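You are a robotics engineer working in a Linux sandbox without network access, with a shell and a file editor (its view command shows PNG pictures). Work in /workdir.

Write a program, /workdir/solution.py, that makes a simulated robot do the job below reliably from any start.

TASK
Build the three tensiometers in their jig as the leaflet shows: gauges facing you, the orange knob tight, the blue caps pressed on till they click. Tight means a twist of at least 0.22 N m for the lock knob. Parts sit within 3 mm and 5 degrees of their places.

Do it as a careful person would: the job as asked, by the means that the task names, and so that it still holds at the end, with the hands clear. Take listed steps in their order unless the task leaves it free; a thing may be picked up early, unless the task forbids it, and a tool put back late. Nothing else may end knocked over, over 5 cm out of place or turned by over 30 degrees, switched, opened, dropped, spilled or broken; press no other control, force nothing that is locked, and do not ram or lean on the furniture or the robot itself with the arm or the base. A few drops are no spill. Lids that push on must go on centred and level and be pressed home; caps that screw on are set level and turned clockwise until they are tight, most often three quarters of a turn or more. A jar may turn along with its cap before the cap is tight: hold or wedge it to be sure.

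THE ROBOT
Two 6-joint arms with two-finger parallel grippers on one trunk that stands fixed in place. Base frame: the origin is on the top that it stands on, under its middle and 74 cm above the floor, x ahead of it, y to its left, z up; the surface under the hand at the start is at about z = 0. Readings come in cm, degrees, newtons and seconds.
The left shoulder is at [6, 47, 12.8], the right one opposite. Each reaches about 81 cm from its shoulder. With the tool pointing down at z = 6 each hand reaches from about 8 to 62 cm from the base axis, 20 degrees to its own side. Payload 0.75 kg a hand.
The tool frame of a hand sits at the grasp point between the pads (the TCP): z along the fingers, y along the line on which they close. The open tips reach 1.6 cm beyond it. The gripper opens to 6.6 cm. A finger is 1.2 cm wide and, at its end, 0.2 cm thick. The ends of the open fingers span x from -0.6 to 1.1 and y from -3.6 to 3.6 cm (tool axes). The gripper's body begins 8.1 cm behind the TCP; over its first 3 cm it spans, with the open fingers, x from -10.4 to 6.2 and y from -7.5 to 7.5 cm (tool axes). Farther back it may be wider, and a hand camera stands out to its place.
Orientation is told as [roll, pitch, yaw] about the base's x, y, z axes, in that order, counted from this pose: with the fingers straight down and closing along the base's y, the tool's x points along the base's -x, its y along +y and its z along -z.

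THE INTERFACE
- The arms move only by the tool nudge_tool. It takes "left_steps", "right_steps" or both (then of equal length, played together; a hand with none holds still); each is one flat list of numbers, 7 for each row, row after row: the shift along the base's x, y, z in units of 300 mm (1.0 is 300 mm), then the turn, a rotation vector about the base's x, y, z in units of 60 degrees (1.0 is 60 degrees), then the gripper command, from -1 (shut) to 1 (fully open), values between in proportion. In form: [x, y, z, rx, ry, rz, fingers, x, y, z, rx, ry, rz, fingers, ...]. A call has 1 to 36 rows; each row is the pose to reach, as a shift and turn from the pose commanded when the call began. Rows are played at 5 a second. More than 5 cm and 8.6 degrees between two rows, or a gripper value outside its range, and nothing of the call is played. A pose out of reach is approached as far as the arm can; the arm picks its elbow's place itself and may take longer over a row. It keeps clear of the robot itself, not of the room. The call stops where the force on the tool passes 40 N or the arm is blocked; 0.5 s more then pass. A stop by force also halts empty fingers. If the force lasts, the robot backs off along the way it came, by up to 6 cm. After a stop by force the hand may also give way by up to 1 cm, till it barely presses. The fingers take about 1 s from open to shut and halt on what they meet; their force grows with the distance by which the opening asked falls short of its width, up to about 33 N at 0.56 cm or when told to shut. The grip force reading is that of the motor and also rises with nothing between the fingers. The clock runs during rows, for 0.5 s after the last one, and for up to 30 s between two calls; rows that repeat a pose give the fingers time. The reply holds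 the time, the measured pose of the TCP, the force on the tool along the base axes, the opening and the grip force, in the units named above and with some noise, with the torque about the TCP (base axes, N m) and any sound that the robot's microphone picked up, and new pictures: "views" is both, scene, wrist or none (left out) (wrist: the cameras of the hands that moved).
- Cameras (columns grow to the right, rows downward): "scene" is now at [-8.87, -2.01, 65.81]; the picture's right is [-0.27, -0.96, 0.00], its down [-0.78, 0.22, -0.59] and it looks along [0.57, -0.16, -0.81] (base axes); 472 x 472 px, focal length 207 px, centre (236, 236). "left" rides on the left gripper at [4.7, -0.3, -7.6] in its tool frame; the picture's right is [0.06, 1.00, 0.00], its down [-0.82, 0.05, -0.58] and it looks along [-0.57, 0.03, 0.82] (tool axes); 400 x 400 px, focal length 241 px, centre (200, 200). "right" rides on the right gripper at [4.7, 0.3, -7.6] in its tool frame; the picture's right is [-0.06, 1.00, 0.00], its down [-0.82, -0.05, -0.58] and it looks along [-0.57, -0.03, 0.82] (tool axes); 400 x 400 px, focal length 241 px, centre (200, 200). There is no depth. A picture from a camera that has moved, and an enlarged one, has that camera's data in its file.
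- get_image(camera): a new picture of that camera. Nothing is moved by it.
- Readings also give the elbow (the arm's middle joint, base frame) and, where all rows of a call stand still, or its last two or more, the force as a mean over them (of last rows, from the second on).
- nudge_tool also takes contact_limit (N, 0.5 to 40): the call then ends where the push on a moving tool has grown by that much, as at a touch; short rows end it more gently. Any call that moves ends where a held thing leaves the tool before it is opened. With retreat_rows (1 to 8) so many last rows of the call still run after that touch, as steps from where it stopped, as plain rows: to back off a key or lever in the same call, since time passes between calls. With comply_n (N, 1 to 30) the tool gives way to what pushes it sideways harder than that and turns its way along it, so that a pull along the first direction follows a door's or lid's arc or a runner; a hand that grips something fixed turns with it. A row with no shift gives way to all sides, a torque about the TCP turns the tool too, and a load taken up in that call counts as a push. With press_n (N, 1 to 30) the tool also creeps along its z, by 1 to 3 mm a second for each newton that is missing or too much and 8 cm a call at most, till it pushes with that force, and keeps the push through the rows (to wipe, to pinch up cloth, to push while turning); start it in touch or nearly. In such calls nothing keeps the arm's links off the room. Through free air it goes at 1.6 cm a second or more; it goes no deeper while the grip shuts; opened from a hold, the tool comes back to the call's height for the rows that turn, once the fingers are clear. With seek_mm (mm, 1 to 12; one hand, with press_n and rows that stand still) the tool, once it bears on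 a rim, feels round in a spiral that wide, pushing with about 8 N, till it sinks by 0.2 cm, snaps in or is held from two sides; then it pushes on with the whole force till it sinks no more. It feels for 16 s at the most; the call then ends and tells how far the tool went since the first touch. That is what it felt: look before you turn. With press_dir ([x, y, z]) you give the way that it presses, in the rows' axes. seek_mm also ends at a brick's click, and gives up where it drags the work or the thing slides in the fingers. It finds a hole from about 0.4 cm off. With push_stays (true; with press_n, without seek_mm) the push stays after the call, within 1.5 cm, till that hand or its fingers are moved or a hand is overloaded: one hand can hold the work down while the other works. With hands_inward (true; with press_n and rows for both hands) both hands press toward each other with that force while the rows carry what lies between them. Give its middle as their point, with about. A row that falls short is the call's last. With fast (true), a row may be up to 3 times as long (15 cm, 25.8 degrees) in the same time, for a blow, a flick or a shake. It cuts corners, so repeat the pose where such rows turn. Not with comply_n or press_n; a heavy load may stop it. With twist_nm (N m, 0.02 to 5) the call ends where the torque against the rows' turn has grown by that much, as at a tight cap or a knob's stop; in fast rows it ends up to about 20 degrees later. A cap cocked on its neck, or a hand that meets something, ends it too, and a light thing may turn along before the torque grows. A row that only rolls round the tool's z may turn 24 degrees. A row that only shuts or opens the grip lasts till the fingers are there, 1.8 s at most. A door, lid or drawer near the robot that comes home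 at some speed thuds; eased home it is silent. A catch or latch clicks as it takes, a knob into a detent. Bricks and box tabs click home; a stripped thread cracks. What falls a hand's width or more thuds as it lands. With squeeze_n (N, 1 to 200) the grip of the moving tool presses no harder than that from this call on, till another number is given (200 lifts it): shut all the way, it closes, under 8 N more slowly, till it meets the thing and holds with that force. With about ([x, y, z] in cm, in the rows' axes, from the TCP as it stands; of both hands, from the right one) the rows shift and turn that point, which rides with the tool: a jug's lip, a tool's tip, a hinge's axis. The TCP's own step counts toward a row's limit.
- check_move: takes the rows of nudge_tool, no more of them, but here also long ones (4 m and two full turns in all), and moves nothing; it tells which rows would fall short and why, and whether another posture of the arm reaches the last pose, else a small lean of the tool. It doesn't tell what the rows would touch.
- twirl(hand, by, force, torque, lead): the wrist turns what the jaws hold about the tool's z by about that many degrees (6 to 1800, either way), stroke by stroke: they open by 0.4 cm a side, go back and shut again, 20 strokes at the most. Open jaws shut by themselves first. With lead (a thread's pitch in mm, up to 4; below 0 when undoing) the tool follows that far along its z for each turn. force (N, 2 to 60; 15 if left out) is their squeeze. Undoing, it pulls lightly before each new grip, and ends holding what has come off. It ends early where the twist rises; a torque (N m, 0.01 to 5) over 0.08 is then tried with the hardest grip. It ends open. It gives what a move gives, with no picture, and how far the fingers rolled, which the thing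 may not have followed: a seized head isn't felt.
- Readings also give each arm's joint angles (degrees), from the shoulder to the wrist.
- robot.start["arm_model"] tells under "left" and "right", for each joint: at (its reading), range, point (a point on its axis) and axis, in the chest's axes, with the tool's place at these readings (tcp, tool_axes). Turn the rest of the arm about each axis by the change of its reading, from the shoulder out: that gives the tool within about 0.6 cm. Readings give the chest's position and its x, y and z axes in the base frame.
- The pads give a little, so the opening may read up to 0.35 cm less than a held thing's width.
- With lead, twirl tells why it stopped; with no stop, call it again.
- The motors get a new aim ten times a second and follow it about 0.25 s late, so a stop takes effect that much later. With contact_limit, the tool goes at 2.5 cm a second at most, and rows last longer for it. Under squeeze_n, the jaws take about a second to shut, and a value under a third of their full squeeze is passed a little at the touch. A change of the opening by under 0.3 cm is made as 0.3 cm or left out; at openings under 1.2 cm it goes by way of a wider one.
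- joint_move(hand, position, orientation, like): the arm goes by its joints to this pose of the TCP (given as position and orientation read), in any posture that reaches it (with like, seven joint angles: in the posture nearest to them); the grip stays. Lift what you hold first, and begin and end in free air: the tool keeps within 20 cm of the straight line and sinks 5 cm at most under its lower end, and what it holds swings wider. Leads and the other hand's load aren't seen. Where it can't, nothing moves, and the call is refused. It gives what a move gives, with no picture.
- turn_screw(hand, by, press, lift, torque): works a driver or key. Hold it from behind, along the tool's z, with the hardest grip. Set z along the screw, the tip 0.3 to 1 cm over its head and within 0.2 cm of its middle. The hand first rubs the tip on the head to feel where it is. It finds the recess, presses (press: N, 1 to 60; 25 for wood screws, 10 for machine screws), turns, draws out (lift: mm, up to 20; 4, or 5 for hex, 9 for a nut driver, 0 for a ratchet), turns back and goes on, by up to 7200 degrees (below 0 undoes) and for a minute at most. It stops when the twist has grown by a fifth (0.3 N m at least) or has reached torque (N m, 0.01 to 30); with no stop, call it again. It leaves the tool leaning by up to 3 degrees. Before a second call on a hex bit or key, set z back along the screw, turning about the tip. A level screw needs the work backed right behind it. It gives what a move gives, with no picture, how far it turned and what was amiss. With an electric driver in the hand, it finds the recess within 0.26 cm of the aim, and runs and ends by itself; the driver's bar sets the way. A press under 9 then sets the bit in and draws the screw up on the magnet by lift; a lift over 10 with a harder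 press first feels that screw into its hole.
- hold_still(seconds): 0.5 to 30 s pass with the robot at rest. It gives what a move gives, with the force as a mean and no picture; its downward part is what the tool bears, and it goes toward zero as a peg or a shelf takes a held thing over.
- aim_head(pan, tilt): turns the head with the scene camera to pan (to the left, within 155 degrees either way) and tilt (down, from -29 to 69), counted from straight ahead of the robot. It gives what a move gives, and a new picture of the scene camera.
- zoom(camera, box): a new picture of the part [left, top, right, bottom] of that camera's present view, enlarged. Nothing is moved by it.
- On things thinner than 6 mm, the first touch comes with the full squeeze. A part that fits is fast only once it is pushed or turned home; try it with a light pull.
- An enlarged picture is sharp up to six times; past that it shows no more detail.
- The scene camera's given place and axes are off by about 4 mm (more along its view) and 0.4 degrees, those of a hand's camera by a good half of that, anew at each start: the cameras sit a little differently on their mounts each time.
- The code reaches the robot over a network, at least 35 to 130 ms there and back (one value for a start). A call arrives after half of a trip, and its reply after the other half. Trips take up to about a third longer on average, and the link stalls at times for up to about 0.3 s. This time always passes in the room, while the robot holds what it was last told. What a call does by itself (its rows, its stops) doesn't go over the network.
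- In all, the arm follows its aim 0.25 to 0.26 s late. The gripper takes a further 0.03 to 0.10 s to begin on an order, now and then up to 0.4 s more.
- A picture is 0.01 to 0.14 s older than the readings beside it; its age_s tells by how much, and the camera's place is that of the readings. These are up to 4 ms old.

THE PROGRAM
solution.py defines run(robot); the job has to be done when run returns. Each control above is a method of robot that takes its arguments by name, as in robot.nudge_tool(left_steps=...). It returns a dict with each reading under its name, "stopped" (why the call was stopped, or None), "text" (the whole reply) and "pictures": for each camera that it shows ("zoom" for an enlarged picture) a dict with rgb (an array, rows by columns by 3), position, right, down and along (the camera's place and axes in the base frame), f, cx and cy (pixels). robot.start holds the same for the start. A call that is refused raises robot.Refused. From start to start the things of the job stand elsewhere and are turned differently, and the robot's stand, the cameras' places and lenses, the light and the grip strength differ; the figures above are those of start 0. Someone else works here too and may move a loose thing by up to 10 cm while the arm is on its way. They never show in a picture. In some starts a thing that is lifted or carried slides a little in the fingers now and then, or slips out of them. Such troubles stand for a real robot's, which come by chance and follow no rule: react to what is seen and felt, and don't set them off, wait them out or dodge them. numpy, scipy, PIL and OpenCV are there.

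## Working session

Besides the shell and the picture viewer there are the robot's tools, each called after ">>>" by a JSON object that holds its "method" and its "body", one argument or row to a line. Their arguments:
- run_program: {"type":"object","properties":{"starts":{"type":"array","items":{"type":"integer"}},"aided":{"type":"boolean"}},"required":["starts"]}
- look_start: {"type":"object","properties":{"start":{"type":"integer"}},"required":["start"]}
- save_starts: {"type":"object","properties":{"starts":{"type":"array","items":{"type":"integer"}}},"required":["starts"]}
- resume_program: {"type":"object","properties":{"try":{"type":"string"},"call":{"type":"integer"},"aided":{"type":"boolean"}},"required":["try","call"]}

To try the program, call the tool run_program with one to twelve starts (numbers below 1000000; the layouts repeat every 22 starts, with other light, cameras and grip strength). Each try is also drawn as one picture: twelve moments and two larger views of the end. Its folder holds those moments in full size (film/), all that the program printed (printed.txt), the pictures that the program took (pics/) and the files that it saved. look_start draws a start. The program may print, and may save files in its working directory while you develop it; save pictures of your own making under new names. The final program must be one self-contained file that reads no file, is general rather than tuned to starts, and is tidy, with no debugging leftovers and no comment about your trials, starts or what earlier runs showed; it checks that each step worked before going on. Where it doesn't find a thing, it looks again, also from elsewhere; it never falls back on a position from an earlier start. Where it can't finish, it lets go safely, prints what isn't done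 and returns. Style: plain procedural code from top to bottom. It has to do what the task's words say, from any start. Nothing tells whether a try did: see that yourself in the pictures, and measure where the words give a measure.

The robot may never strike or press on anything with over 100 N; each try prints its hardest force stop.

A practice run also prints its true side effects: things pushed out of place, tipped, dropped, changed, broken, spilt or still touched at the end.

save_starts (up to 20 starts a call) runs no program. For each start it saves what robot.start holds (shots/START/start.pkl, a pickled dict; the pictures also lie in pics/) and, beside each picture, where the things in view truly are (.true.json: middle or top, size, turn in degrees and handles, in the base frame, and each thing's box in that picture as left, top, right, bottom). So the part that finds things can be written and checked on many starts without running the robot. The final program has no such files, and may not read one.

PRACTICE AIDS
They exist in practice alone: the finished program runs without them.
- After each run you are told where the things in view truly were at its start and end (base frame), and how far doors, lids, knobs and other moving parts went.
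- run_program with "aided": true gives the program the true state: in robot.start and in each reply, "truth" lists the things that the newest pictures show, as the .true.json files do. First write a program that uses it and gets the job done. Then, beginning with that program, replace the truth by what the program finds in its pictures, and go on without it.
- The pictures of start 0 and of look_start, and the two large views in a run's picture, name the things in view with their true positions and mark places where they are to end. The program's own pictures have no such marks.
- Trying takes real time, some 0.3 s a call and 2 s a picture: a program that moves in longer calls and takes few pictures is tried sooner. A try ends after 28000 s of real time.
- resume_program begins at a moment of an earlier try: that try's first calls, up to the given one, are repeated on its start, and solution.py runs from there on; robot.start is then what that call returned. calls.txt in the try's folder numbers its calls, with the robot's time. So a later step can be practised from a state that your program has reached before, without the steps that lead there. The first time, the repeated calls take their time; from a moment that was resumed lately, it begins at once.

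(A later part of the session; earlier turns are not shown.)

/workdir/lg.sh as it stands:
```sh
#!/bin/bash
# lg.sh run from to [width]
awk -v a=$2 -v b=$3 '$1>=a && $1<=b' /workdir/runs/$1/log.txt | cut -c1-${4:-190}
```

>>> {"method": "run_program", "body": {
  "starts": [85,77,80,88,89,90,91,92,93,94,95,96]
}}

```text
start 85: the program ran to its end; ended at 1227 s after 696 calls; force stops 0; side effects: none; picture: runs/043_start85/film.png
truly, at the start (base frame, cm): porous tip middle [29.4, 27.0, 4.9], turned -153.0 degrees; tensiometer shaft middle [39.7, 25.4, 5.4], turned -153.0 degrees; gauge head middle [33.3, -27.1, 4.4], turned -65.0 degrees; porous tip middle [32.3, 21.5, 4.9], turned -153.0 degrees; tensiometer shaft middle [42.6, 19.9, 6.4], turned -153.0 degrees; gauge head middle [34.6, -33.6, 4.4], turned -88.0 degrees; porous tip middle [35.1, 16.0, 4.9], turned -153.0 degrees; tensiometer shaft middle [36.9, 30.9, 7.4], turned -153.0 degrees; gauge head middle [36.0, -40.7, 4.4], turned -73.0 degrees; steady bar middle [12.9, -8.5, 0.6], turned -82.0 degrees; filler cap middle [11.3, -28.5, 0.9], turned 169.0 degrees; filler cap middle [13.6, -33.3, 0.9], turned 148.0 degrees; filler cap middle [25.2, -33.2, 0.9], turned -160.0 degrees; lock knob middle [22.0, -49.8, 1.1], turned 149.0 degrees; shaft board middle [36.0, 23.4, 1.8], turned -63.0 degrees; gauge board middle [34.4, -33.8, 1.5], turned -79.0 degrees
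truly, at the end (base frame, cm): porous tip middle [25.5, 0.5, 4.9], turned 162.0 degrees; tensiometer shaft middle [25.4, 0.5, 10.4], turned 106.0 degrees; gauge head middle [24.3, 0.5, 15.2], turned -90.0 degrees; porous tip middle [25.5, -7.0, 4.9], turned 134.0 degrees; tensiometer shaft middle [25.4, -7.0, 11.4], turned 135.0 degrees; gauge head middle [24.2, -7.0, 17.2], turned -90.0 degrees; porous tip middle [25.5, -14.5, 4.9], turned 73.0 degrees; tensiometer shaft middle [25.4, -14.5, 12.4], turned 121.0 degrees; gauge head middle [24.2, -14.5, 19.2], turned -89.0 degrees; steady bar middle [25.6, -6.9, 11.1], turned -90.0 degrees; filler cap middle [25.1, 0.5, 17.9], turned 123.0 degrees; filler cap middle [25.0, -7.0, 20.0], turned 84.0 degrees; filler cap middle [25.0, -14.5, 21.9], turned -168.0 degrees; lock knob middle [25.5, -20.5, 12.7], turned 101.0 degrees; gauge board middle [34.3, -33.8, 1.5], turned -79.0 degrees; leaflet middle [53.8, -41.6, 13.3], turned -91.0 degrees
The three tensiometers are built.

start 77: the program ran to its end; ended at 1167 s after 684 calls; force stops 0; side effects: none; picture: runs/043_start77/film.png
truly, at the start (base frame, cm): porous tip middle [25.4, 25.3, 4.9], turned -160.0 degrees; tensiometer shaft middle [35.4, 22.3, 5.4], turned -160.0 degrees; gauge head middle [35.8, -33.3, 4.4], turned -75.0 degrees; porous tip middle [27.5, 19.5, 4.9], turned -160.0 degrees; tensiometer shaft middle [37.6, 16.5, 6.4], turned -160.0 degrees; gauge head middle [35.9, -39.9, 4.4], turned -98.0 degrees; porous tip middle [29.7, 13.6, 4.9], turned -160.0 degrees; tensiometer shaft middle [33.3, 28.2, 7.4], turned -160.0 degrees; gauge head middle [36.0, -47.1, 4.4], turned -83.0 degrees; steady bar middle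 [17.6, -8.1, 0.6], turned -81.0 degrees; filler cap middle [15.7, -32.0, 0.9], turned 163.0 degrees; filler cap middle [28.2, -39.9, 0.9], turned -175.0 degrees; filler cap middle [23.3, -32.2, 0.9], turned 165.0 degrees; lock knob middle [22.2, -53.4, 1.1], turned -176.0 degrees; shaft board middle [31.5, 20.9, 1.8], turned -70.0 degrees; gauge board middle [35.7, -40.0, 1.5], turned -89.0 degrees
truly, at the end (base frame, cm): porous tip middle [30.4, -4.5, 4.9], turned 166.0 degrees; tensiometer shaft middle [30.4, -4.5, 10.4], turned 121.0 degrees; gauge head middle [29.2, -4.5, 15.2], turned -90.0 degrees; porous tip middle [30.5, -12.0, 4.9], turned 74.0 degrees; tensiometer shaft middle [30.4, -12.0, 11.4], turned 149.0 degrees; gauge head middle [29.2, -12.0, 17.2], turned -90.0 degrees; porous tip middle [30.5, -19.5, 4.9], turned 91.0 degrees; tensiometer shaft middle [30.4, -19.5, 12.4], turned -75.0 degrees; gauge head middle [29.3, -19.4, 19.2], turned -90.0 degrees; steady bar middle [30.5, -12.1, 11.1], turned -90.0 degrees; filler cap middle [30.0, -12.0, 19.9], turned 123.0 degrees; filler cap middle [30.1, -19.4, 21.9], turned -172.0 degrees; filler cap middle [30.1, -4.6, 17.9], turned -160.0 degrees; lock knob middle [30.5, -25.5, 12.7], turned -116.0 degrees; gauge board middle [35.5, -40.1, 1.5], turned -88.0 degrees; leaflet middle [56.4, -42.7, 13.3], turned -98.0 degrees
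The three tensiometers are built.

start 80: the program ran to its end; ended at 1203 s after 703 calls; force stops 0; side effects: none; picture: runs/043_start80/film.png
truly, at the start (base frame, cm): porous tip middle [23.6, 23.1, 4.9], turned -143.0 degrees; tensiometer shaft middle [34.1, 23.2, 5.4], turned -143.0 degrees; gauge head middle [35.8, -35.8, 4.4], turned -81.0 degrees; porous tip middle [27.3, 18.1, 4.9], turned -143.0 degrees; tensiometer shaft middle [37.8, 18.2, 6.4], turned -143.0 degrees; gauge head middle [35.2, -42.3, 4.4], turned -104.0 degrees; porous tip middle [31.1, 13.1, 4.9], turned -143.0 degrees; tensiometer shaft middle [30.3, 28.1, 7.4], turned -143.0 degrees; gauge head middle [34.5, -49.6, 4.4], turned -89.0 degrees; steady bar middle [21.4, -10.3, 0.6], turned -90.0 degrees; filler cap middle [20.9, -30.8, 0.9], turned -166.0 degrees; filler cap middle [25.8, -36.2, 0.9], turned -167.0 degrees; filler cap middle [20.7, -39.0, 0.9], turned -176.0 degrees; lock knob middle [21.5, -48.6, 1.1], turned -142.0 degrees; shaft board middle [30.7, 20.6, 1.8], turned -53.0 degrees; gauge board middle [35.0, -42.5, 1.5], turned -95.0 degrees
truly, at the end (base frame, cm): porous tip middle [30.5, -4.5, 4.9], turned -164.0 degrees; tensiometer shaft middle [30.5, -4.5, 10.4], turned 120.0 degrees; gauge head middle [29.3, -4.5, 15.2], turned -89.0 degrees; porous tip middle [30.5, -12.0, 4.9], turned 59.0 degrees; tensiometer shaft middle [30.4, -12.0, 11.4], turned 166.0 degrees; gauge head middle [29.3, -12.0, 17.2], turned -90.0 degrees; porous tip middle [30.5, -19.5, 4.9], turned 149.0 degrees; tensiometer shaft middle [30.4, -19.5, 12.4], turned 89.0 degrees; gauge head middle [29.3, -19.5, 19.2], turned -90.0 degrees; steady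 bar middle [30.6, -11.9, 11.1], turned -90.0 degrees; filler cap middle [30.1, -19.5, 22.0], turned -136.0 degrees; filler cap middle [30.1, -12.0, 19.9], turned 179.0 degrees; filler cap middle [30.2, -4.5, 17.9], turned 92.0 degrees; lock knob middle [30.5, -25.5, 12.7], turned -116.0 degrees; gauge board middle [34.8, -42.4, 1.5], turned -95.0 degrees; leaflet middle [59.6, -42.4, 13.3], turned -90.0 degrees
The three tensiometers are built.

start 88: the program ran to its end; ended at 1254 s after 720 calls; force stops 0; side effects: none; picture: runs/043_start88/film.png
truly, at the start (base frame, cm): porous tip middle [26.5, 24.9, 4.9], turned 153.0 degrees; tensiometer shaft middle [31.2, 15.6, 5.4], turned 153.0 degrees; gauge head middle [40.6, -36.9, 4.4], turned -96.0 degrees; porous tip middle [23.7, 19.4, 4.9], turned 153.0 degrees; tensiometer shaft middle [28.4, 10.0, 6.4], turned 153.0 degrees; gauge head middle [38.3, -43.1, 4.4], turned -119.0 degrees; porous tip middle [20.9, 13.8, 4.9], turned 153.0 degrees; tensiometer shaft middle [34.0, 21.1, 7.4], turned 153.0 degrees; gauge head middle [35.9, -49.9, 4.4], turned -104.0 degrees; steady bar middle [15.5, -15.7, 0.6], turned -93.0 degrees; filler cap middle [20.2, -33.6, 0.9], turned -180.0 degrees; filler cap middle [24.8, -36.2, 0.9], turned -167.0 degrees; filler cap middle [24.2, -44.7, 0.9], turned -178.0 degrees; lock knob middle [22.4, -54.6, 1.1], turned 167.0 degrees; shaft board middle [27.4, 17.5, 1.8], turned -117.0 degrees; gauge board middle [38.1, -43.2, 1.5], turned -110.0 degrees
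truly, at the end (base frame, cm): porous tip middle [30.5, -4.5, 4.9], turned 121.0 degrees; tensiometer shaft middle [30.5, -4.5, 10.4], turned 121.0 degrees; gauge head middle [29.3, -4.5, 15.2], turned -90.0 degrees; porous tip middle [30.5, -12.0, 4.9], turned 165.0 degrees; tensiometer shaft middle [30.5, -12.0, 11.4], turned 152.0 degrees; gauge head middle [29.3, -11.9, 17.2], turned -91.0 degrees; porous tip middle [30.5, -19.5, 4.9], turned 61.0 degrees; tensiometer shaft middle [30.4, -19.5, 12.4], turned 30.0 degrees; gauge head middle [29.3, -19.5, 19.2], turned -90.0 degrees; steady bar middle [30.6, -12.0, 11.1], turned -90.0 degrees; filler cap middle [30.1, -19.5, 21.9], turned 177.0 degrees; filler cap middle [30.2, -11.9, 19.9], turned 174.0 degrees; filler cap middle [30.2, -4.5, 17.9], turned -52.0 degrees; lock knob middle [30.5, -25.5, 12.7], turned -137.0 degrees; gauge board middle [38.0, -43.2, 1.5], turned -109.0 degrees; leaflet middle [58.3, -48.1, 13.3], turned -92.0 degrees
The three tensiometers are built.

start 89: the program ran to its end; ended at 1214 s after 673 calls; force stops 0; side effects: none; picture: runs/043_start89/film.png
truly, at the start (base frame, cm): porous tip middle [21.8, 26.9, 4.9], turned 179.0 degrees; tensiometer shaft middle [30.1, 20.5, 5.4], turned 179.0 degrees; gauge head middle [40.7, -36.1, 4.4], turned -105.0 degrees; porous tip middle [21.7, 20.7, 4.9], turned 179.0 degrees; tensiometer shaft middle [30.0, 14.3, 6.4], turned 179.0 degrees; gauge head middle [37.5, -41.8, 4.4], turned -128.0 degrees; porous tip middle [21.6, 14.5, 4.9], turned 179.0 degrees; tensiometer shaft middle [30.2, 26.7, 7.4], turned 179.0 degrees; gauge head middle [34.0, -48.2, 4.4], turned -113.0 degrees; steady bar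 middle [16.3, -13.2, 0.6], turned -77.0 degrees; filler cap middle [16.7, -33.4, 0.9], turned -177.0 degrees; filler cap middle [21.7, -32.2, 0.9], turned -163.0 degrees; filler cap middle [21.1, -42.7, 0.9], turned 176.0 degrees; lock knob middle [18.9, -49.6, 1.1], turned 161.0 degrees; shaft board middle [25.9, 20.6, 1.8], turned -91.0 degrees; gauge board middle [37.3, -41.9, 1.5], turned -119.0 degrees
truly, at the end (base frame, cm): porous tip middle [30.5, -4.5, 4.9], turned 150.0 degrees; tensiometer shaft middle [30.4, -4.5, 10.4], turned 119.0 degrees; gauge head middle [29.3, -4.5, 15.2], turned -90.0 degrees; porous tip middle [30.5, -12.0, 4.9], turned 134.0 degrees; tensiometer shaft middle [30.5, -12.0, 11.4], turned 136.0 degrees; gauge head middle [29.3, -12.0, 17.2], turned -89.0 degrees; porous tip middle [30.5, -19.5, 4.9], turned 45.0 degrees; tensiometer shaft middle [30.4, -19.5, 12.4], turned 45.0 degrees; gauge head middle [29.2, -19.5, 19.2], turned -90.0 degrees; steady bar middle [30.6, -11.9, 11.1], turned -90.0 degrees; filler cap middle [30.1, -12.0, 20.0], turned 155.0 degrees; filler cap middle [30.0, -19.5, 22.0], turned -146.0 degrees; filler cap middle [30.1, -4.5, 17.9], turned -50.0 degrees; lock knob middle [30.5, -25.5, 12.7], turned 129.0 degrees; gauge board middle [37.0, -41.9, 1.5], turned -119.0 degrees; leaflet middle [61.7, -42.6, 13.3], turned -91.0 degrees
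The three tensiometers are built.

start 90: the program ran to its end; ended at 1263 s after 745 calls; force stops 0; side effects: none; picture: runs/043_start90/film.png
truly, at the start (base frame, cm): porous tip middle [20.3, 25.6, 4.9], turned -177.0 degrees; tensiometer shaft middle [29.0, 19.8, 5.4], turned -177.0 degrees; gauge head middle [40.5, -38.6, 4.4], turned -83.0 degrees; porous tip middle [20.6, 19.4, 4.9], turned -177.0 degrees; tensiometer shaft middle [29.3, 13.6, 6.4], turned -177.0 degrees; gauge head middle [39.6, -45.2, 4.4], turned -106.0 degrees; porous tip middle [20.9, 13.2, 4.9], turned -177.0 degrees; tensiometer shaft middle [28.7, 26.0, 7.4], turned -177.0 degrees; gauge head middle [38.7, -52.4, 4.4], turned -91.0 degrees; steady bar middle [21.0, -10.5, 0.6], turned -96.0 degrees; filler cap middle [22.4, -32.2, 0.9], turned 163.0 degrees; filler cap middle [31.0, -36.2, 0.9], turned 160.0 degrees; filler cap middle [19.8, -40.5, 0.9], turned 162.0 degrees; lock knob middle [24.0, -49.9, 1.1], turned 153.0 degrees; shaft board middle [24.8, 19.6, 1.8], turned -87.0 degrees; gauge board middle [39.4, -45.3, 1.5], turned -97.0 degrees
truly, at the end (base frame, cm): porous tip middle [30.5, -4.5, 4.9], turned 166.0 degrees; tensiometer shaft middle [30.5, -4.5, 10.4], turned 119.0 degrees; gauge head middle [29.3, -4.5, 15.2], turned -89.0 degrees; porous tip middle [30.5, -12.0, 4.9], turned -91.0 degrees; tensiometer shaft middle [30.5, -12.0, 11.4], turned 46.0 degrees; gauge head middle [29.3, -12.0, 17.2], turned -89.0 degrees; porous tip middle [30.5, -19.5, 4.9], turned 44.0 degrees; tensiometer shaft middle [30.4, -19.5, 12.4], turned 57.0 degrees; gauge head middle [29.2, -19.5, 19.2], turned -90.0 degrees; steady bar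 middle [30.6, -11.9, 11.1], turned -90.0 degrees; filler cap middle [30.1, -19.5, 21.9], turned 178.0 degrees; filler cap middle [30.2, -4.5, 17.9], turned 158.0 degrees; filler cap middle [30.1, -12.0, 20.0], turned 155.0 degrees; lock knob middle [30.5, -25.5, 12.7], turned -143.0 degrees; gauge board middle [39.1, -45.3, 1.5], turned -97.0 degrees; leaflet middle [57.1, -47.0, 13.3], turned -90.0 degrees
The three tensiometers are built.

start 91: the program ran to its end; ended at 1462 s after 775 calls; force stops 0; side effects: none; picture: runs/043_start91/film.png
truly, at the start (base frame, cm): porous tip middle [14.6, 24.0, 4.9], turned -171.0 degrees; tensiometer shaft middle [23.9, 19.2, 5.4], turned -171.0 degrees; gauge head middle [41.0, -35.3, 4.4], turned -95.0 degrees; porous tip middle [15.6, 17.9, 4.9], turned -171.0 degrees; tensiometer shaft middle [24.8, 13.0, 6.4], turned -171.0 degrees; gauge head middle [38.9, -41.5, 4.4], turned -118.0 degrees; porous tip middle [16.5, 11.8, 4.9], turned -171.0 degrees; tensiometer shaft middle [22.9, 25.3, 7.4], turned -171.0 degrees; gauge head middle [36.6, -48.4, 4.4], turned -103.0 degrees; steady bar middle [16.4, -15.6, 0.6], turned -89.0 degrees; filler cap middle [27.3, -33.3, 0.9], turned -150.0 degrees; filler cap middle [19.0, -35.2, 0.9], turned 175.0 degrees; filler cap middle [25.4, -40.5, 0.9], turned 170.0 degrees; lock knob middle [25.8, -49.4, 1.1], turned -168.0 degrees; shaft board middle [19.7, 18.5, 1.8], turned -81.0 degrees; gauge board middle [38.6, -41.6, 1.5], turned -109.0 degrees
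truly, at the end (base frame, cm): porous tip middle [30.5, -4.5, 4.9], turned 179.0 degrees; tensiometer shaft middle [30.4, -4.5, 10.4], turned -60.0 degrees; gauge head middle [29.2, -4.6, 15.2], turned -89.0 degrees; porous tip middle [30.5, -12.0, 4.9], turned -135.0 degrees; tensiometer shaft middle [30.4, -12.0, 11.4], turned 166.0 degrees; gauge head middle [29.2, -12.0, 17.2], turned -90.0 degrees; porous tip middle [30.5, -19.5, 4.9], turned 32.0 degrees; tensiometer shaft middle [30.3, -19.5, 12.4], turned -75.0 degrees; gauge head middle [29.1, -19.6, 19.2], turned -91.0 degrees; steady bar middle [30.5, -11.9, 11.1], turned -90.0 degrees; filler cap middle [30.0, -4.6, 17.9], turned 133.0 degrees; filler cap middle [30.0, -12.0, 19.9], turned 139.0 degrees; filler cap middle [29.9, -19.6, 21.9], turned 173.0 degrees; lock knob middle [30.5, -25.5, 12.7], turned -124.0 degrees; gauge board middle [38.2, -41.9, 1.5], turned -109.0 degrees; leaflet middle [62.1, -43.9, 13.3], turned -90.0 degrees
The three tensiometers are built.

start 92: the program ran to its end; ended at 1079 s after 602 calls; force stops 0; side effects: none; picture: runs/043_start92/film.png
truly, at the start (base frame, cm): porous tip middle [28.1, 11.1, 4.9], turned 158.0 degrees; tensiometer shaft middle [33.6, 2.2, 5.4], turned 158.0 degrees; gauge head middle [37.5, -53.2, 4.4], turned -65.0 degrees; porous tip middle [25.8, 5.3, 4.9], turned 158.0 degrees; tensiometer shaft middle [31.3, -3.6, 6.4], turned 158.0 degrees; gauge head middle [38.7, -59.7, 4.4], turned -88.0 degrees; porous tip middle [23.5, -0.4, 4.9], turned 158.0 degrees; tensiometer shaft middle [35.9, 7.9, 7.4], turned 158.0 degrees; gauge head middle [40.1, -66.8, 4.4], turned -73.0 degrees; steady bar middle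 [24.9, -24.6, 0.6], turned -88.0 degrees; filler cap middle [27.5, -47.8, 0.9], turned 164.0 degrees; filler cap middle [21.7, -51.4, 0.9], turned 143.0 degrees; filler cap middle [26.8, -52.4, 0.9], turned -179.0 degrees; lock knob middle [18.9, -63.3, 1.1], turned -141.0 degrees; leaflet middle [56.6, -54.2, 13.3], turned -93.0 degrees
truly, at the end (base frame, cm): porous tip middle [35.5, -19.5, 4.9], turned 164.0 degrees; tensiometer shaft middle [35.4, -19.5, 10.4], turned 136.0 degrees; gauge head middle [34.2, -19.6, 15.2], turned -89.0 degrees; porous tip middle [35.5, -27.0, 4.9], turned 118.0 degrees; tensiometer shaft middle [35.4, -27.0, 11.4], turned 135.0 degrees; gauge head middle [34.3, -27.0, 17.2], turned -90.0 degrees; porous tip middle [35.5, -34.5, 4.9], turned 87.0 degrees; tensiometer shaft middle [35.4, -34.5, 12.4], turned 113.0 degrees; gauge head middle [34.2, -34.5, 19.2], turned -90.0 degrees; steady bar middle [35.6, -27.1, 11.1], turned -90.0 degrees; filler cap middle [35.0, -27.0, 20.0], turned -179.0 degrees; filler cap middle [35.0, -34.5, 22.0], turned 154.0 degrees; filler cap middle [35.0, -19.5, 18.0], turned -166.0 degrees; lock knob middle [35.5, -40.5, 12.7], turned -33.0 degrees; gauge board middle [38.4, -59.8, 1.5], turned -79.0 degrees; leaflet middle [56.6, -54.2, 13.3], turned -93.0 degrees
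The three tensiometers are built.

start 93: the program ran to its end; ended at 1193 s after 659 calls; force stops 0; side effects: none; picture: runs/043_start93/film.png
truly, at the start (base frame, cm): porous tip middle [21.5, 24.7, 4.9], turned -171.0 degrees; tensiometer shaft middle [30.8, 19.9, 5.4], turned -171.0 degrees; gauge head middle [35.3, -36.0, 4.4], turned -53.0 degrees; porous tip middle [22.5, 18.6, 4.9], turned -171.0 degrees; tensiometer shaft middle [31.8, 13.8, 6.4], turned -171.0 degrees; gauge head middle [37.9, -42.1, 4.4], turned -76.0 degrees; porous tip middle [23.5, 12.4, 4.9], turned -171.0 degrees; tensiometer shaft middle [29.8, 26.0, 7.4], turned -171.0 degrees; gauge head middle [40.7, -48.7, 4.4], turned -61.0 degrees; steady bar middle [16.7, -11.6, 0.6], turned -104.0 degrees; filler cap middle [26.4, -37.5, 0.9], turned 169.0 degrees; filler cap middle [11.0, -35.2, 0.9], turned -164.0 degrees; filler cap middle [17.3, -34.9, 0.9], turned -168.0 degrees; lock knob middle [22.4, -51.8, 1.1], turned -174.0 degrees; shaft board middle [26.6, 19.2, 1.8], turned -81.0 degrees; gauge board middle [37.7, -42.3, 1.5], turned -67.0 degrees
truly, at the end (base frame, cm): porous tip middle [30.4, -4.5, 4.9], turned -179.0 degrees; tensiometer shaft middle [30.4, -4.5, 10.4], turned 105.0 degrees; gauge head middle [29.3, -4.5, 15.2], turned -90.0 degrees; porous tip middle [30.5, -12.0, 4.9], turned 16.0 degrees; tensiometer shaft middle [30.4, -12.0, 11.4], turned -133.0 degrees; gauge head middle [29.2, -12.0, 17.2], turned -89.0 degrees; porous tip middle [30.5, -19.5, 4.9], turned 60.0 degrees; tensiometer shaft middle [30.4, -19.5, 12.4], turned -104.0 degrees; gauge head middle [29.2, -19.5, 19.2], turned -89.0 degrees; steady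 bar middle [30.6, -12.1, 11.1], turned -90.0 degrees; filler cap middle [30.0, -12.0, 20.0], turned 168.0 degrees; filler cap middle [30.1, -19.5, 21.9], turned 146.0 degrees; filler cap middle [30.1, -4.5, 17.9], turned -56.0 degrees; lock knob middle [30.5, -25.5, 12.7], turned -156.0 degrees; gauge board middle [37.7, -42.4, 1.5], turned -67.0 degrees; leaflet middle [58.9, -41.2, 13.3], turned -88.0 degrees
The three tensiometers are built.

start 94: the program ran to its end; ended at 1192 s after 685 calls; force stops 0; side effects: none; picture: runs/043_start94/film.png
truly, at the start (base frame, cm): porous tip middle [33.9, 31.3, 4.9], turned 174.0 degrees; tensiometer shaft middle [41.6, 24.2, 5.4], turned 174.0 degrees; gauge head middle [37.4, -26.7, 4.4], turned -62.0 degrees; porous tip middle [33.2, 25.1, 4.9], turned 174.0 degrees; tensiometer shaft middle [40.9, 18.1, 6.4], turned 174.0 degrees; gauge head middle [38.9, -33.1, 4.4], turned -85.0 degrees; porous tip middle [32.6, 19.0, 4.9], turned 174.0 degrees; tensiometer shaft middle [42.2, 30.4, 7.4], turned 174.0 degrees; gauge head middle [40.6, -40.1, 4.4], turned -70.0 degrees; steady bar middle [17.4, -1.6, 0.6], turned -94.0 degrees; filler cap middle [14.2, -22.4, 0.9], turned 172.0 degrees; filler cap middle [9.5, -19.5, 0.9], turned -168.0 degrees; filler cap middle [16.0, -30.0, 0.9], turned 145.0 degrees; lock knob middle [19.2, -39.1, 1.1], turned 167.0 degrees; shaft board middle [37.4, 24.7, 1.8], turned -96.0 degrees; gauge board middle [38.7, -33.3, 1.5], turned -76.0 degrees
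truly, at the end (base frame, cm): porous tip middle [30.5, 5.5, 4.9], turned 136.0 degrees; tensiometer shaft middle [30.3, 5.5, 10.4], turned 120.0 degrees; gauge head middle [29.1, 5.5, 15.2], turned -90.0 degrees; porous tip middle [30.5, -2.0, 4.9], turned 151.0 degrees; tensiometer shaft middle [30.3, -2.0, 11.4], turned -136.0 degrees; gauge head middle [29.0, -2.0, 17.2], turned -91.0 degrees; porous tip middle [30.4, -9.5, 4.9], turned -162.0 degrees; tensiometer shaft middle [30.3, -9.4, 12.4], turned 165.0 degrees; gauge head middle [29.0, -9.4, 19.2], turned -90.0 degrees; steady bar middle [30.4, -1.9, 11.1], turned -90.0 degrees; filler cap middle [29.8, -2.0, 19.9], turned 93.0 degrees; filler cap middle [29.9, 5.5, 17.9], turned 120.0 degrees; filler cap middle [29.7, -9.4, 21.9], turned 91.0 degrees; lock knob middle [30.5, -15.5, 12.7], turned 150.0 degrees; gauge board middle [38.6, -33.5, 1.5], turned -77.0 degrees; leaflet middle [59.8, -39.2, 13.3], turned -86.0 degrees
The three tensiometers are built.

start 95: the program ran to its end; ended at 1144 s after 679 calls; force stops 0; side effects: none; picture: runs/043_start95/film.png
truly, at the start (base frame, cm): porous tip middle [13.6, 6.2, 4.9], turned -163.0 degrees; tensiometer shaft middle [23.5, 2.7, 5.4], turned -163.0 degrees; gauge head middle [37.8, -52.9, 4.4], turned -42.0 degrees; porous tip middle [15.4, 0.2, 4.9], turned -163.0 degrees; tensiometer shaft middle [25.3, -3.2, 6.4], turned -163.0 degrees; gauge head middle [41.5, -58.4, 4.4], turned -65.0 degrees; porous tip middle [17.2, -5.7, 4.9], turned -163.0 degrees; tensiometer shaft middle [21.7, 8.6, 7.4], turned -163.0 degrees; gauge head middle [45.5, -64.4, 4.4], turned -50.0 degrees; steady bar middle [23.3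, -27.5, 0.6], turned -93.0 degrees; filler cap middle [16.6, -36.8, 0.9], turned -155.0 degrees; filler cap middle [23.1, -50.5, 0.9], turned 149.0 degrees; filler cap middle [28.2, -48.7, 0.9], turned 168.0 degrees; lock knob middle [18.0, -58.8, 1.1], turned -179.0 degrees
truly, at the end (base frame, cm): porous tip middle [35.5, -19.5, 4.9], turned 91.0 degrees; tensiometer shaft middle [35.4, -19.5, 10.4], turned 136.0 degrees; gauge head middle [34.2, -19.5, 15.2], turned -89.0 degrees; porous tip middle [35.5, -27.0, 4.9], turned 107.0 degrees; tensiometer shaft middle [35.3, -27.0, 11.4], turned 179.0 degrees; gauge head middle [34.1, -27.0, 17.2], turned -91.0 degrees; porous tip middle [35.5, -34.5, 4.9], turned 105.0 degrees; tensiometer shaft middle [35.3, -34.5, 12.4], turned 136.0 degrees; gauge head middle [34.1, -34.5, 19.2], turned -89.0 degrees; steady bar middle [35.5, -27.1, 11.1], turned -90.0 degrees; filler cap middle [34.8, -34.4, 22.0], turned 165.0 degrees; filler cap middle [34.9, -19.5, 18.0], turned -179.0 degrees; filler cap middle [34.9, -27.0, 20.0], turned 65.0 degrees; lock knob middle [35.5, -40.5, 12.7], turned -113.0 degrees; gauge board middle [41.2, -58.5, 1.5], turned -56.0 degrees; leaflet middle [63.5, -63.7, 13.3], turned -87.0 degrees
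The three tensiometers are built.

start 96: the program ran to its end; ended at 1241 s after 747 calls; force stops 0; side effects: none; picture: runs/043_start96/film.png
truly, at the start (base frame, cm): porous tip middle [15.9, 6.2, 4.9], turned -157.0 degrees; tensiometer shaft middle [26.1, 3.9, 5.4], turned -157.0 degrees; gauge head middle [36.2, -48.0, 4.4], turned -78.0 degrees; porous tip middle [18.4, 0.5, 4.9], turned -157.0 degrees; tensiometer shaft middle [28.5, -1.8, 6.4], turned -157.0 degrees; gauge head middle [36.0, -54.6, 4.4], turned -101.0 degrees; porous tip middle [20.8, -5.2, 4.9], turned -157.0 degrees; tensiometer shaft middle [23.6, 9.5, 7.4], turned -157.0 degrees; gauge head middle [35.7, -61.8, 4.4], turned -86.0 degrees; steady bar middle [23.0, -27.6, 0.6], turned -90.0 degrees; filler cap middle [21.8, -47.2, 0.9], turned 162.0 degrees; filler cap middle [26.9, -46.6, 0.9], turned 171.0 degrees; filler cap middle [28.6, -52.0, 0.9], turned -174.0 degrees; lock knob middle [17.4, -53.1, 1.1], turned -167.0 degrees; gauge board middle [35.8, -54.7, 1.5], turned -92.0 degrees; leaflet middle [59.9, -51.3, 13.3], turned -96.0 degrees
truly, at the end (base frame, cm): porous tip middle [35.5, -19.5, 4.9], turned -135.0 degrees; tensiometer shaft middle [35.5, -19.5, 10.4], turned 134.0 degrees; gauge head middle [34.3, -19.5, 15.2], turned -90.0 degrees; porous tip middle [35.5, -27.0, 4.9], turned 120.0 degrees; tensiometer shaft middle [35.4, -27.0, 11.4], turned 164.0 degrees; gauge head middle [34.3, -27.0, 17.2], turned -90.0 degrees; porous tip middle [35.5, -34.5, 4.9], turned 122.0 degrees; tensiometer shaft middle [35.4, -34.5, 12.4], turned 140.0 degrees; gauge head middle [34.3, -34.5, 19.2], turned -90.0 degrees; steady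 bar middle [35.6, -27.0, 11.1], turned 90.0 degrees; filler cap middle [35.1, -19.5, 18.0], turned 161.0 degrees; filler cap middle [35.1, -34.5, 21.9], turned 166.0 degrees; filler cap middle [35.1, -27.0, 19.9], turned -156.0 degrees; lock knob middle [35.5, -40.5, 12.7], turned 163.0 degrees; gauge board middle [35.6, -54.7, 1.5], turned -91.0 degrees; leaflet middle [59.9, -51.3, 13.3], turned -96.0 degrees
The three tensiometers are built.
```

```bash
cd /workdir; for k in 85 77 80 88 89 90 91 92 93 94 95 96; do f=runs/043_start$k/log.txt; echo "== $k lower: $(grep -c LOWER $f) lineupF: $(grep -c 'LINE_UP.*False' $f) takeF: $(grep -c 'TAKE .*False' $f) checkF: $(grep -c 'CHECK .*False' $f) travelF: $(grep -c 'travel.*False' $f) lay: $(grep -c LAY_DOWN $f) locate: $(grep -c LOCATE $f) snaps: $(grep -c -i 'snap\|click' $f)"; grep LOWER $f | awk '{h=$NF; if (h>0.3 && $0 !~ /knob/) print "   ",$0}' | cut -c1-80; done
```

```text
== 85 lower: 15 lineupF: 0 takeF: 1 checkF: 0 travelF: 0 lay: 0 locate: 9 snaps: 3
    267 LOWER ['bar'] 0.89
== 77 lower: 14 lineupF: 1 takeF: 0 checkF: 0 travelF: 0 lay: 0 locate: 0 snaps: 3
== 80 lower: 16 lineupF: 1 takeF: 0 checkF: 0 travelF: 0 lay: 0 locate: 0 snaps: 3
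    232 LOWER ['green shaft'] 1.53
    252 LOWER ['green shaft'] 1.55
== 88 lower: 16 lineupF: 0 takeF: 0 checkF: 0 travelF: 0 lay: 0 locate: 0 snaps: 3
    232 LOWER ['green shaft'] 1.57
    247 LOWER ['green shaft'] 1.58
== 89 lower: 14 lineupF: 0 takeF: 1 checkF: 0 travelF: 0 lay: 0 locate: 1 snaps: 3
== 90 lower: 15 lineupF: 0 takeF: 0 checkF: 1 travelF: 0 lay: 0 locate: 1 snaps: 3
== 91 lower: 14 lineupF: 0 takeF: 4 checkF: 0 travelF: 1 lay: 1 locate: 9 snaps: 3
== 92 lower: 14 lineupF: 0 takeF: 0 checkF: 0 travelF: 0 lay: 0 locate: 0 snaps: 3
== 93 lower: 14 lineupF: 1 takeF: 1 checkF: 0 travelF: 0 lay: 0 locate: 1 snaps: 3
== 94 lower: 15 lineupF: 1 takeF: 0 checkF: 0 travelF: 0 lay: 0 locate: 0 snaps: 3
== 95 lower: 14 lineupF: 0 takeF: 1 checkF: 0 travelF: 0 lay: 0 locate: 1 snaps: 3
== 96 lower: 20 lineupF: 0 takeF: 0 checkF: 1 travelF: 0 lay: 0 locate: 1 snaps: 3
    249 LOWER ['bar'] 5.76
    263 LOWER ['bar'] 6.03
    287 LOWER ['bar'] 1.91
    301 LOWER ['bar'] 2.31
    324 LOWER ['bar'] 0.43
```

```bash
cd /workdir && for k in 94 91 95 88; do f=runs/043_start$k/log.txt; echo == $k; grep -A8 "LOWER \['bar" $f | cut -c1-170; grep "FIT bar\|FIT knob\|FIT head\|FIT.*shaft" $f | cut -c1-150; done
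```

```text
== 94
283 LOWER ['bar'] -0.04
284   move l  miss [-0.26  0.06  0.03] 0.4deg push 0.00 F [-4.6, 6.9, -4.5] h -0.02 gap 3.96
285 fingers left 5.80 5.75 0.10
286   move l  miss [-0.16  0.14  0.06] 0.5deg push None F [-1.3, 0.9, -4.4]  gap 5.75
286 INSERT ['bar'] True
287 look left jig + 0.90,0.69 d0.21 | bar + 0.95,0.53 d0.11 
288 look scene jig + 0.83,0.99 d0.02 | bar + 0.95,0.87 d0.11 
288 CHECK ['left', 'bar'] True
288 FIT bar True [-0.14  0.08  0.06 -0.1  -0.07 -0.07] t 438.10
175 FIT red shaft True [ 0.01  0.05 -0.01  0.05 -0.3   0.43] t 281.70
204 FIT yellow shaft True [-0.    0.03 -0.01  0.04 -0.02  1.93] t 325.50
232 FIT green shaft True [ 0.06 -0.04 -0.02 -0.05 -0.11  0.59] t 368.30
288 FIT bar True [-0.14  0.08  0.06 -0.1  -0.07 -0.07] t 438.10
342 FIT knob True [-0.06 -0.02  0.63 -0.38 -0.7  -0.76] t 509.50
518 FIT head 0 True [-0.17  0.    0.06 -0.24 -4.28 -0.21] t 945.90
550 FIT head 1 True [-0.15  0.02 -0.02  0.01 -3.83  0.06] t 992.10
578 FIT head 2 True [-0.29  0.06 -0.01 -0.23 -4.12 -0.08] t 1031.80
== 91
290 LOWER ['bar'] 0.05
291   move r  miss [-0.23  0.   -0.  ] 0.1deg push 0.00 F [-2.2, -4.0, 0.2] h 0.06 gap 3.95
292 fingers right 5.80 5.84 0.10
293   move r  miss [-0.04  0.02  0.05] 0.1deg push None F [-0.6, -0.6, -3.6]  gap 5.84
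293 INSERT ['bar'] True
294 look right jig + 0.95,0.69 d0.04 | bar + 0.94,0.56 d0.20 
295 look scene jig + 0.79,0.99 d0.00 | bar + 0.94,0.84 d0.10 
295 CHECK ['right', 'bar'] True
295 FIT bar True [-0.05  0.1   0.06 -0.07 -0.19 -0.09] t 480.60
179 FIT red shaft True [ 0.08 -0.04 -0.01 -0.17 -0.41 -0.86] t 292.80
218 FIT yellow shaft True [-0.03  0.04  0.02 -0.17 -0.19 -0.43] t 354.50
244 FIT green shaft True [ 0.05 -0.08  0.07 -0.44 -0.31  0.25] t 404.90
295 FIT bar True [-0.05  0.1   0.06 -0.07 -0.19 -0.09] t 480.60
330 FIT knob True [-0.01  0.    0.62  0.   -1.31  0.46] t 533.10
507 FIT head 0 True [-0.15 -0.03  0.02  0.35 -3.59  0.54] t 971.60
540 FIT head 1 True [-0.17  0.01  0.03 -0.44 -3.44  0.42] t 1017.90
598 FIT head 2 False [ 20.02 -25.92 -14.84 -47.15 -86.8  -74.26] t 1170.00
648 FIT head 2 True [-0.22 -0.13  0.11 -0.45 -5.09 29.18] t 1273.00
== 95
279 LOWER ['bar'] 0.03
280   move r  miss [-0.18 -0.01 -0.01] 0.1deg push 0.00 F [-4.8, -2.0, -2.5] h 0.01 gap 3.94
281 fingers right 5.80 5.83 0.00
282   move r  miss [ 0.01 -0.06  0.14] 0.1deg push None F [-0.5, 2.0, -4.2]  gap 5.83
282 INSERT ['bar'] True
283 look right jig + 0.92,1.00 d0.04 | bar + 0.94,0.56 d0.19 
284 look scene jig + 0.82,0.97 d0.02 | bar + 0.90,0.84 d0.08 
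284 CHECK ['right', 'bar'] True
284 FIT bar True [-0.03 -0.04 -0.03  0.05  0.09 -0.04] t 416.50
161 FIT red shaft True [ 0.03  0.   -0.   -0.01  0.09  2.85] t 249.40
194 FIT yellow shaft True [ 0.05 -0.06 -0.   -0.08  0.04 -0.46] t 293.50
231 FIT green shaft True [-0.05  0.03 -0.   -0.08  0.04 -0.65] t 345.40
284 FIT bar True [-0.03 -0.04 -0.03  0.05  0.09 -0.04] t 416.50
323 FIT knob True [-0.   -0.06  0.55 -0.12 -0.36 -0.44] t 466.00
502 FIT head 0 True [-0.1   0.01 -0.04  0.36 -4.05  0.54] t 894.20
530 FIT head 1 True [-0.1   0.    0.04  0.05 -4.43 -0.16] t 932.50
562 FIT head 2 True [-0.05  0.01 -0.01  0.04 -4.08  0.4 ] t 974.70
== 88
329 LOWER ['bar'] -0.03
330   move r  miss [-0.24 -0.01  0.01] 0.1deg push 0.00 F [-5.4, -4.9, -3.2] h -0.03 gap 3.94
331 fingers right 5.80 5.84 0.20
332   move r  miss [ 0.06 -0.11  0.09] 0.3deg push None F [-0.3, 1.1, -2.3]  gap 5.84
332 INSERT ['bar'] True
333 look right jig + 0.95,0.78 d0.12 | bar + 0.93,0.65 d0.13 
334 look scene jig + 0.85,0.97 d0.03 | bar + 0.95,0.83 d0.06 
334 CHECK ['right', 'bar'] True
334 FIT bar True [ 0.07  0.06  0.01 -0.08  0.02  0.03] t 515.50
167 FIT red shaft True [ 0.06 -0.05 -0.01 -0.11 -0.26 -2.15] t 274.00
201 FIT yellow shaft True [-0.01  0.02  0.01 -0.1  -0.04 -0.2 ] t 329.90
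272 FIT green shaft True [ 0.21 -0.18  0.04 -1.34 -0.77  0.05] t 426.30
334 FIT bar True [ 0.07  0.06  0.01 -0.08  0.02  0.03] t 515.50
373 FIT knob True [ 0.01 -0.01  0.55  0.09 -0.13 -0.36] t 569.60
556 FIT head 0 True [-0.06  0.03  0.02  0.18 -2.97  0.45] t 1013.00
583 FIT head 1 True [-0.05 -0.02  0.01  0.24 -2.57 -0.22] t 1052.40
614 FIT head 2 True [-0.1  -0.04 -0.01  0.26 -3.08  0.03] t 1095.20
```

```bash
cd /workdir && ./lg.sh 043_start94 250 288 170 | grep -v "text:" | tail -42
```

```text
252   move l  miss [ 0.06 -0.08  0.21] 0.6deg push None F [-1.0, 0.2, -5.5] h 8.71 gap 3.96
253   move l  miss [ 0.15 -0.06  0.28] 0.7deg push None F [-0.4, -1.3, -1.1] h 8.78 gap 3.96
254 look left bar + 0.96,0.91 d0.02 
255   move l  miss [ 0.22 -0.04  0.45] 0.5deg push None F [-1.2, 2.6, -0.5] h 8.35 gap 3.96
256   move l  miss [ 0.22 -0.06  0.42] 0.5deg push None F [1.6, -2.2, 0.7] h 8.32 gap 3.96
257   move l  miss [ 0.05 -0.06 -0.02] 0.4deg push None F [6.6, -12.0, 2.5] h 7.88 gap 3.96
258   move l  miss [-0.01 -0.1   0.06] 0.4deg push None F [3.6, -6.7, -2.6] h 7.96 gap 3.96
259   move l  miss [-0.13  0.03 -0.14] 0.3deg push None F [6.8, -12.9, 1.6] h 7.76 gap 3.96
260   move l  miss [0.01 0.09 0.07] 0.4deg push None F [-6.2, 10.7, -6.3] h 7.97 gap 3.96
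261   move l  miss [0.06 0.01 0.09] 0.3deg push None F [2.2, -3.9, -0.8] h 7.99 gap 3.96
262   move l  miss [ 0.07 -0.04  0.06] 0.2deg push None F [5.8, -11.6, 2.2] h 7.96 gap 3.96
262 LINE_UP ['bar'] True
263   move l  miss [-0.03 -0.06  0.11] 0.2deg push 0.00 F [6.4, -10.9, 2.3] h 7.71 gap 3.96
264   move l  miss [-0.07 -0.01 -0.14] 0.3deg push 0.00 F [6.1, -11.5, 1.9] h 7.22 gap 3.96
265   move l  miss [ 0.03 -0.08 -0.14] 0.4deg push 0.00 F [7.5, -12.6, 1.9] h 6.74 gap 3.96
266   move l  miss [ 0.12 -0.12  0.05] 0.2deg push 0.00 F [4.9, -7.6, -1.0] h 6.43 gap 3.96
267   move l  miss [ 0.06 -0.08 -0.16] 0.2deg push 0.00 F [6.7, -12.6, 1.2] h 5.92 gap 3.96
268   move l  miss [ 0.04 -0.04 -0.17] 0.2deg push 0.00 F [7.3, -11.3, 0.8] h 5.40 gap 3.96
269   move l  miss [ 0.06 -0.06  0.01] 0.3deg push 0.00 F [6.3, -9.6, 0.6] h 5.06 gap 3.96
270   move l  miss [-0.   -0.03 -0.1 ] 0.3deg push 0.00 F [6.1, -12.4, 1.1] h 4.61 gap 3.96
271   move l  miss [ 0.03 -0.09 -0.03] 0.3deg push 0.00 F [2.7, -3.5, 1.6] h 4.23 gap 3.96
272   move l  miss [ 0.05 -0.09 -0.04] 0.3deg push 0.00 F [1.6, -2.5, 1.1] h 3.84 gap 3.96
273   move l  miss [-0.01 -0.03 -0.16] 0.2deg push 0.00 F [2.2, -4.4, 0.5] h 3.33 gap 3.96
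274   move l  miss [ 0.01 -0.02 -0.06] 0.2deg push 0.00 F [2.5, -3.1, 1.9] h 2.92 gap 3.96
275   move l  miss [-0.11 -0.07  0.08] 0.2deg push 0.00 F [-1.3, 1.4, 0.3] h 2.66 gap 3.96
276   move l  miss [-0.04 -0.   -0.16] 0.1deg push 0.00 F [1.1, -4.2, 0.5] h 2.15 gap 3.96
277   move l  miss [-0.02  0.03 -0.18] 0.1deg push 0.00 F [2.2, -3.1, 0.9] h 1.61 gap 3.96
278   move l  miss [-0.04  0.08 -0.12] 0.1deg push 0.00 F [0.5, -1.8, -0.6] h 1.14 gap 3.96
279   move l  miss [0.03 0.08 0.03] 0.2deg push 0.00 F [-1.0, 0.2, 0.8] h 0.82 gap 3.96
280   move l  miss [ 0.04  0.09 -0.05] 0.2deg push 0.00 F [1.8, -2.4, 0.2] h 0.42 gap 3.96
281   move l  miss [-0.01  0.05  0.03] 0.1deg push 0.00 F [-1.3, 1.8, -0.3] h 0.10 gap 3.96
282   move l  miss [-0.01  0.03  0.1 ] 0.1deg push 0.00 F [0.1, 3.1, 0.0] h -0.04 gap 3.96
283 LOWER ['bar'] -0.04
284   move l  miss [-0.26  0.06  0.03] 0.4deg push 0.00 F [-4.6, 6.9, -4.5] h -0.02 gap 3.96
285 fingers left 5.80 5.75 0.10
286   move l  miss [-0.16  0.14  0.06] 0.5deg push None F [-1.3, 0.9, -4.4]  gap 5.75
286 INSERT ['bar'] True
287 look left jig + 0.90,0.69 d0.21 | bar + 0.95,0.53 d0.11 
288 look scene jig + 0.83,0.99 d0.02 | bar + 0.95,0.87 d0.11 
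288 CHECK ['left', 'bar'] True
288 FIT bar True [-0.14  0.08  0.06 -0.1  -0.07 -0.07] t 438.10
288 CHECKPOINT knob 288
```

```bash
cd /workdir && grep -h "FIT bar" runs/04[0-3]_start*/log.txt | awk '{print $5,$6}' | tr -d '[' | awk '{printf "%s ", $1} END {print ""}'; grep -h -A1 "LOWER \['bar" runs/04[0-3]_start*/log.txt | grep move | cut -c1-110 | awk '{print}' | tail -40
```

```text
0.06 0.01 0.1 -0.04 0.08 -0.02 0.11 -0.04 0.03 -0.07 0.05 -0.04 0.07 0.09 0.07 0.09 -0.04 0.08 0.06 0.08 0.1 0.05 0.07 0.06 0.09 0.07 0.05 0.08 -0.05 0.08 0.06 -0.14 -0.03 0.09 
267   move r  miss [-0.11 -0.11  0.07] 0.6deg push 0.00 F [3.0, 0.1, -5.6] h 2.59 gap 3.93
289   move r  miss [-0.18 -0.02  0.04] 0.9deg push 0.00 F [-3.8, -1.9, -1.0] h 0.08 gap 3.93
265   move r  miss [ 0.03 -0.07 -0.11] 0.5deg push 0.00 F [-0.8, 0.1, -5.0] h 3.59 gap 3.95
286   move r  miss [-0.14  0.01  0.03] 0.6deg push 0.00 F [-5.1, -5.7, -3.8] h 0.02 gap 3.95
295   move r  miss [-0.2   0.01  0.03] 0.2deg push 0.00 F [-5.2, -5.6, -1.4] h 0.07 gap 3.99
274   move r  miss [-0.22 -0.04  0.04] 0.2deg push 0.00 F [-6.1, -4.3, -3.2] h 0.04 gap 3.95
250   move r  miss [-0.22  0.04  0.01] 0.3deg push 0.00 F [-4.7, -3.1, -2.6] h -0.01 gap 3.96
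269   move r  miss [-0.13 -0.05  0.06] 0.3deg push 0.00 F [-5.6, -3.6, -1.8] h 0.10 gap 3.95
298   move r  miss [-0.23  0.01  0.01] 0.3deg push 0.00 F [-4.4, -6.1, -0.8] h 0.05 gap 3.95
281   move r  miss [-0.22 -0.01  0.06] 0.3deg push 0.00 F [-3.9, -3.3, -1.9] h 0.08 gap 3.93
294   move r  miss [-0.28  0.01 -0.  ] 0.2deg push 0.00 F [-5.3, -4.2, -3.6] h 0.04 gap 3.96
253   move r  miss [-0.26 -0.02  0.01] 0.4deg push 0.00 F [-4.5, -1.7, -3.0] h 0.03 gap 3.95
395   move r  miss [-0.21  0.02  0.03] 0.2deg push 0.00 F [-4.4, -3.3, -0.8] h 0.05 gap 3.93
259   move r  miss [-0.24 -0.02 -0.01] 0.2deg push 0.00 F [-6.0, -5.9, -0.8] h -0.05 gap 3.94
356   move r  miss [-0.23 -0.02  0.05] 0.2deg push 0.00 F [-5.4, -5.8, -3.9] h 0.06 gap 4.02
271   move r  miss [-0.22 -0.03  0.01] 0.2deg push 0.00 F [-2.1, -3.9, -2.4] h 0.04 gap 3.95
269   move r  miss [-0.23 -0.01 -0.  ] 0.1deg push 0.00 F [-4.6, -6.5, -0.5] h 0.02 gap 3.94
284   move r  miss [-0.15  0.02  0.01] 0.3deg push 0.00 F [-6.2, -8.2, -1.0] h -0.04 gap 3.94
279   move r  miss [-0.26 -0.07 -0.  ] 0.3deg push 0.00 F [-3.7, -4.2, -2.1] h -0.02 gap 3.95
277   move r  miss [-0.27 -0.   -0.03] 0.5deg push 0.00 F [-5.3, -5.7, -1.8] h -0.05 gap 3.96
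289   move r  miss [-0.16 -0.05 -0.  ] 0.3deg push 0.00 F [-6.7, -5.8, -1.3] h 0.06 gap 3.98
298   move r  miss [-0.14 -0.03  0.02] 0.5deg push 0.00 F [-3.9, -3.7, -0.7] h 0.03 gap 3.93
337   move r  miss [-0.21 -0.01 -0.  ] 0.1deg push 0.00 F [-3.2, -3.6, -3.2] h 0.02 gap 3.98
268   move r  miss [ 0.05 -0.06 -0.17] 0.3deg push 0.00 F [0.4, 0.9, -4.9] h 2.32 gap 3.96
290   move r  miss [-0.23  0.02  0.04] 0.4deg push 0.00 F [-3.8, -5.2, -2.4] h 0.05 gap 3.96
330   move r  miss [-0.24 -0.01  0.01] 0.1deg push 0.00 F [-5.4, -4.9, -3.2] h -0.03 gap 3.94
283   move r  miss [-0.23 -0.01  0.09] 0.5deg push 0.00 F [-4.6, -2.1, -0.7] h 0.10 gap 3.94
297   move r  miss [-0.23  0.03  0.  ] 0.5deg push 0.00 F [-3.9, -4.8, -1.9] h 0.00 gap 3.96
291   move r  miss [-0.23  0.   -0.  ] 0.1deg push 0.00 F [-2.2, -4.0, 0.2] h 0.06 gap 3.95
254   move r  miss [-0.24  0.    0.  ] 0.9deg push 0.00 F [-8.3, -4.9, -0.7] h -0.06 gap 3.94
282   move r  miss [-0.19  0.01  0.04] 0.2deg push 0.00 F [-6.7, -5.6, -4.4] h 0.06 gap 3.93
284   move l  miss [-0.26  0.06  0.03] 0.4deg push 0.00 F [-4.6, 6.9, -4.5] h -0.02 gap 3.96
280   move r  miss [-0.18 -0.01 -0.01] 0.1deg push 0.00 F [-4.8, -2.0, -2.5] h 0.01 gap 3.94
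250   move r  miss [-0.09 -0.11 -0.05] 0.1deg push 0.00 F [0.9, 0.4, -5.4] h 7.32 gap 3.94
264   move r  miss [-0.24 -0.08 -0.41] 1.1deg push 0.00 F [0.3, 0.8, -5.1] h 7.27 gap 3.94
288   move r  miss [-0.24  0.01 -0.54] 0.9deg push 0.00 F [1.9, 1.2, -5.9] h 2.98 gap 3.94
302   move r  miss [-0.2  -0.02 -0.3 ] 0.7deg push 0.00 F [0.4, 0.3, -5.2] h 3.62 gap 3.94
325   move r  miss [-0.2   0.02 -0.2 ] 0.7deg push 0.00 F [0.0, 0.5, -5.1] h 1.85 gap 3.94
342   move r  miss [-0.27 -0.01  0.  ] 0.5deg push 0.00 F [-8.6, -1.5, -1.0] h 0.07 gap 3.94
397   move r  miss [-0.24 -0.01  0.01] 0.3deg push 0.00 F [-7.7, -2.9, -1.8] h 0.03 gap 3.94
```

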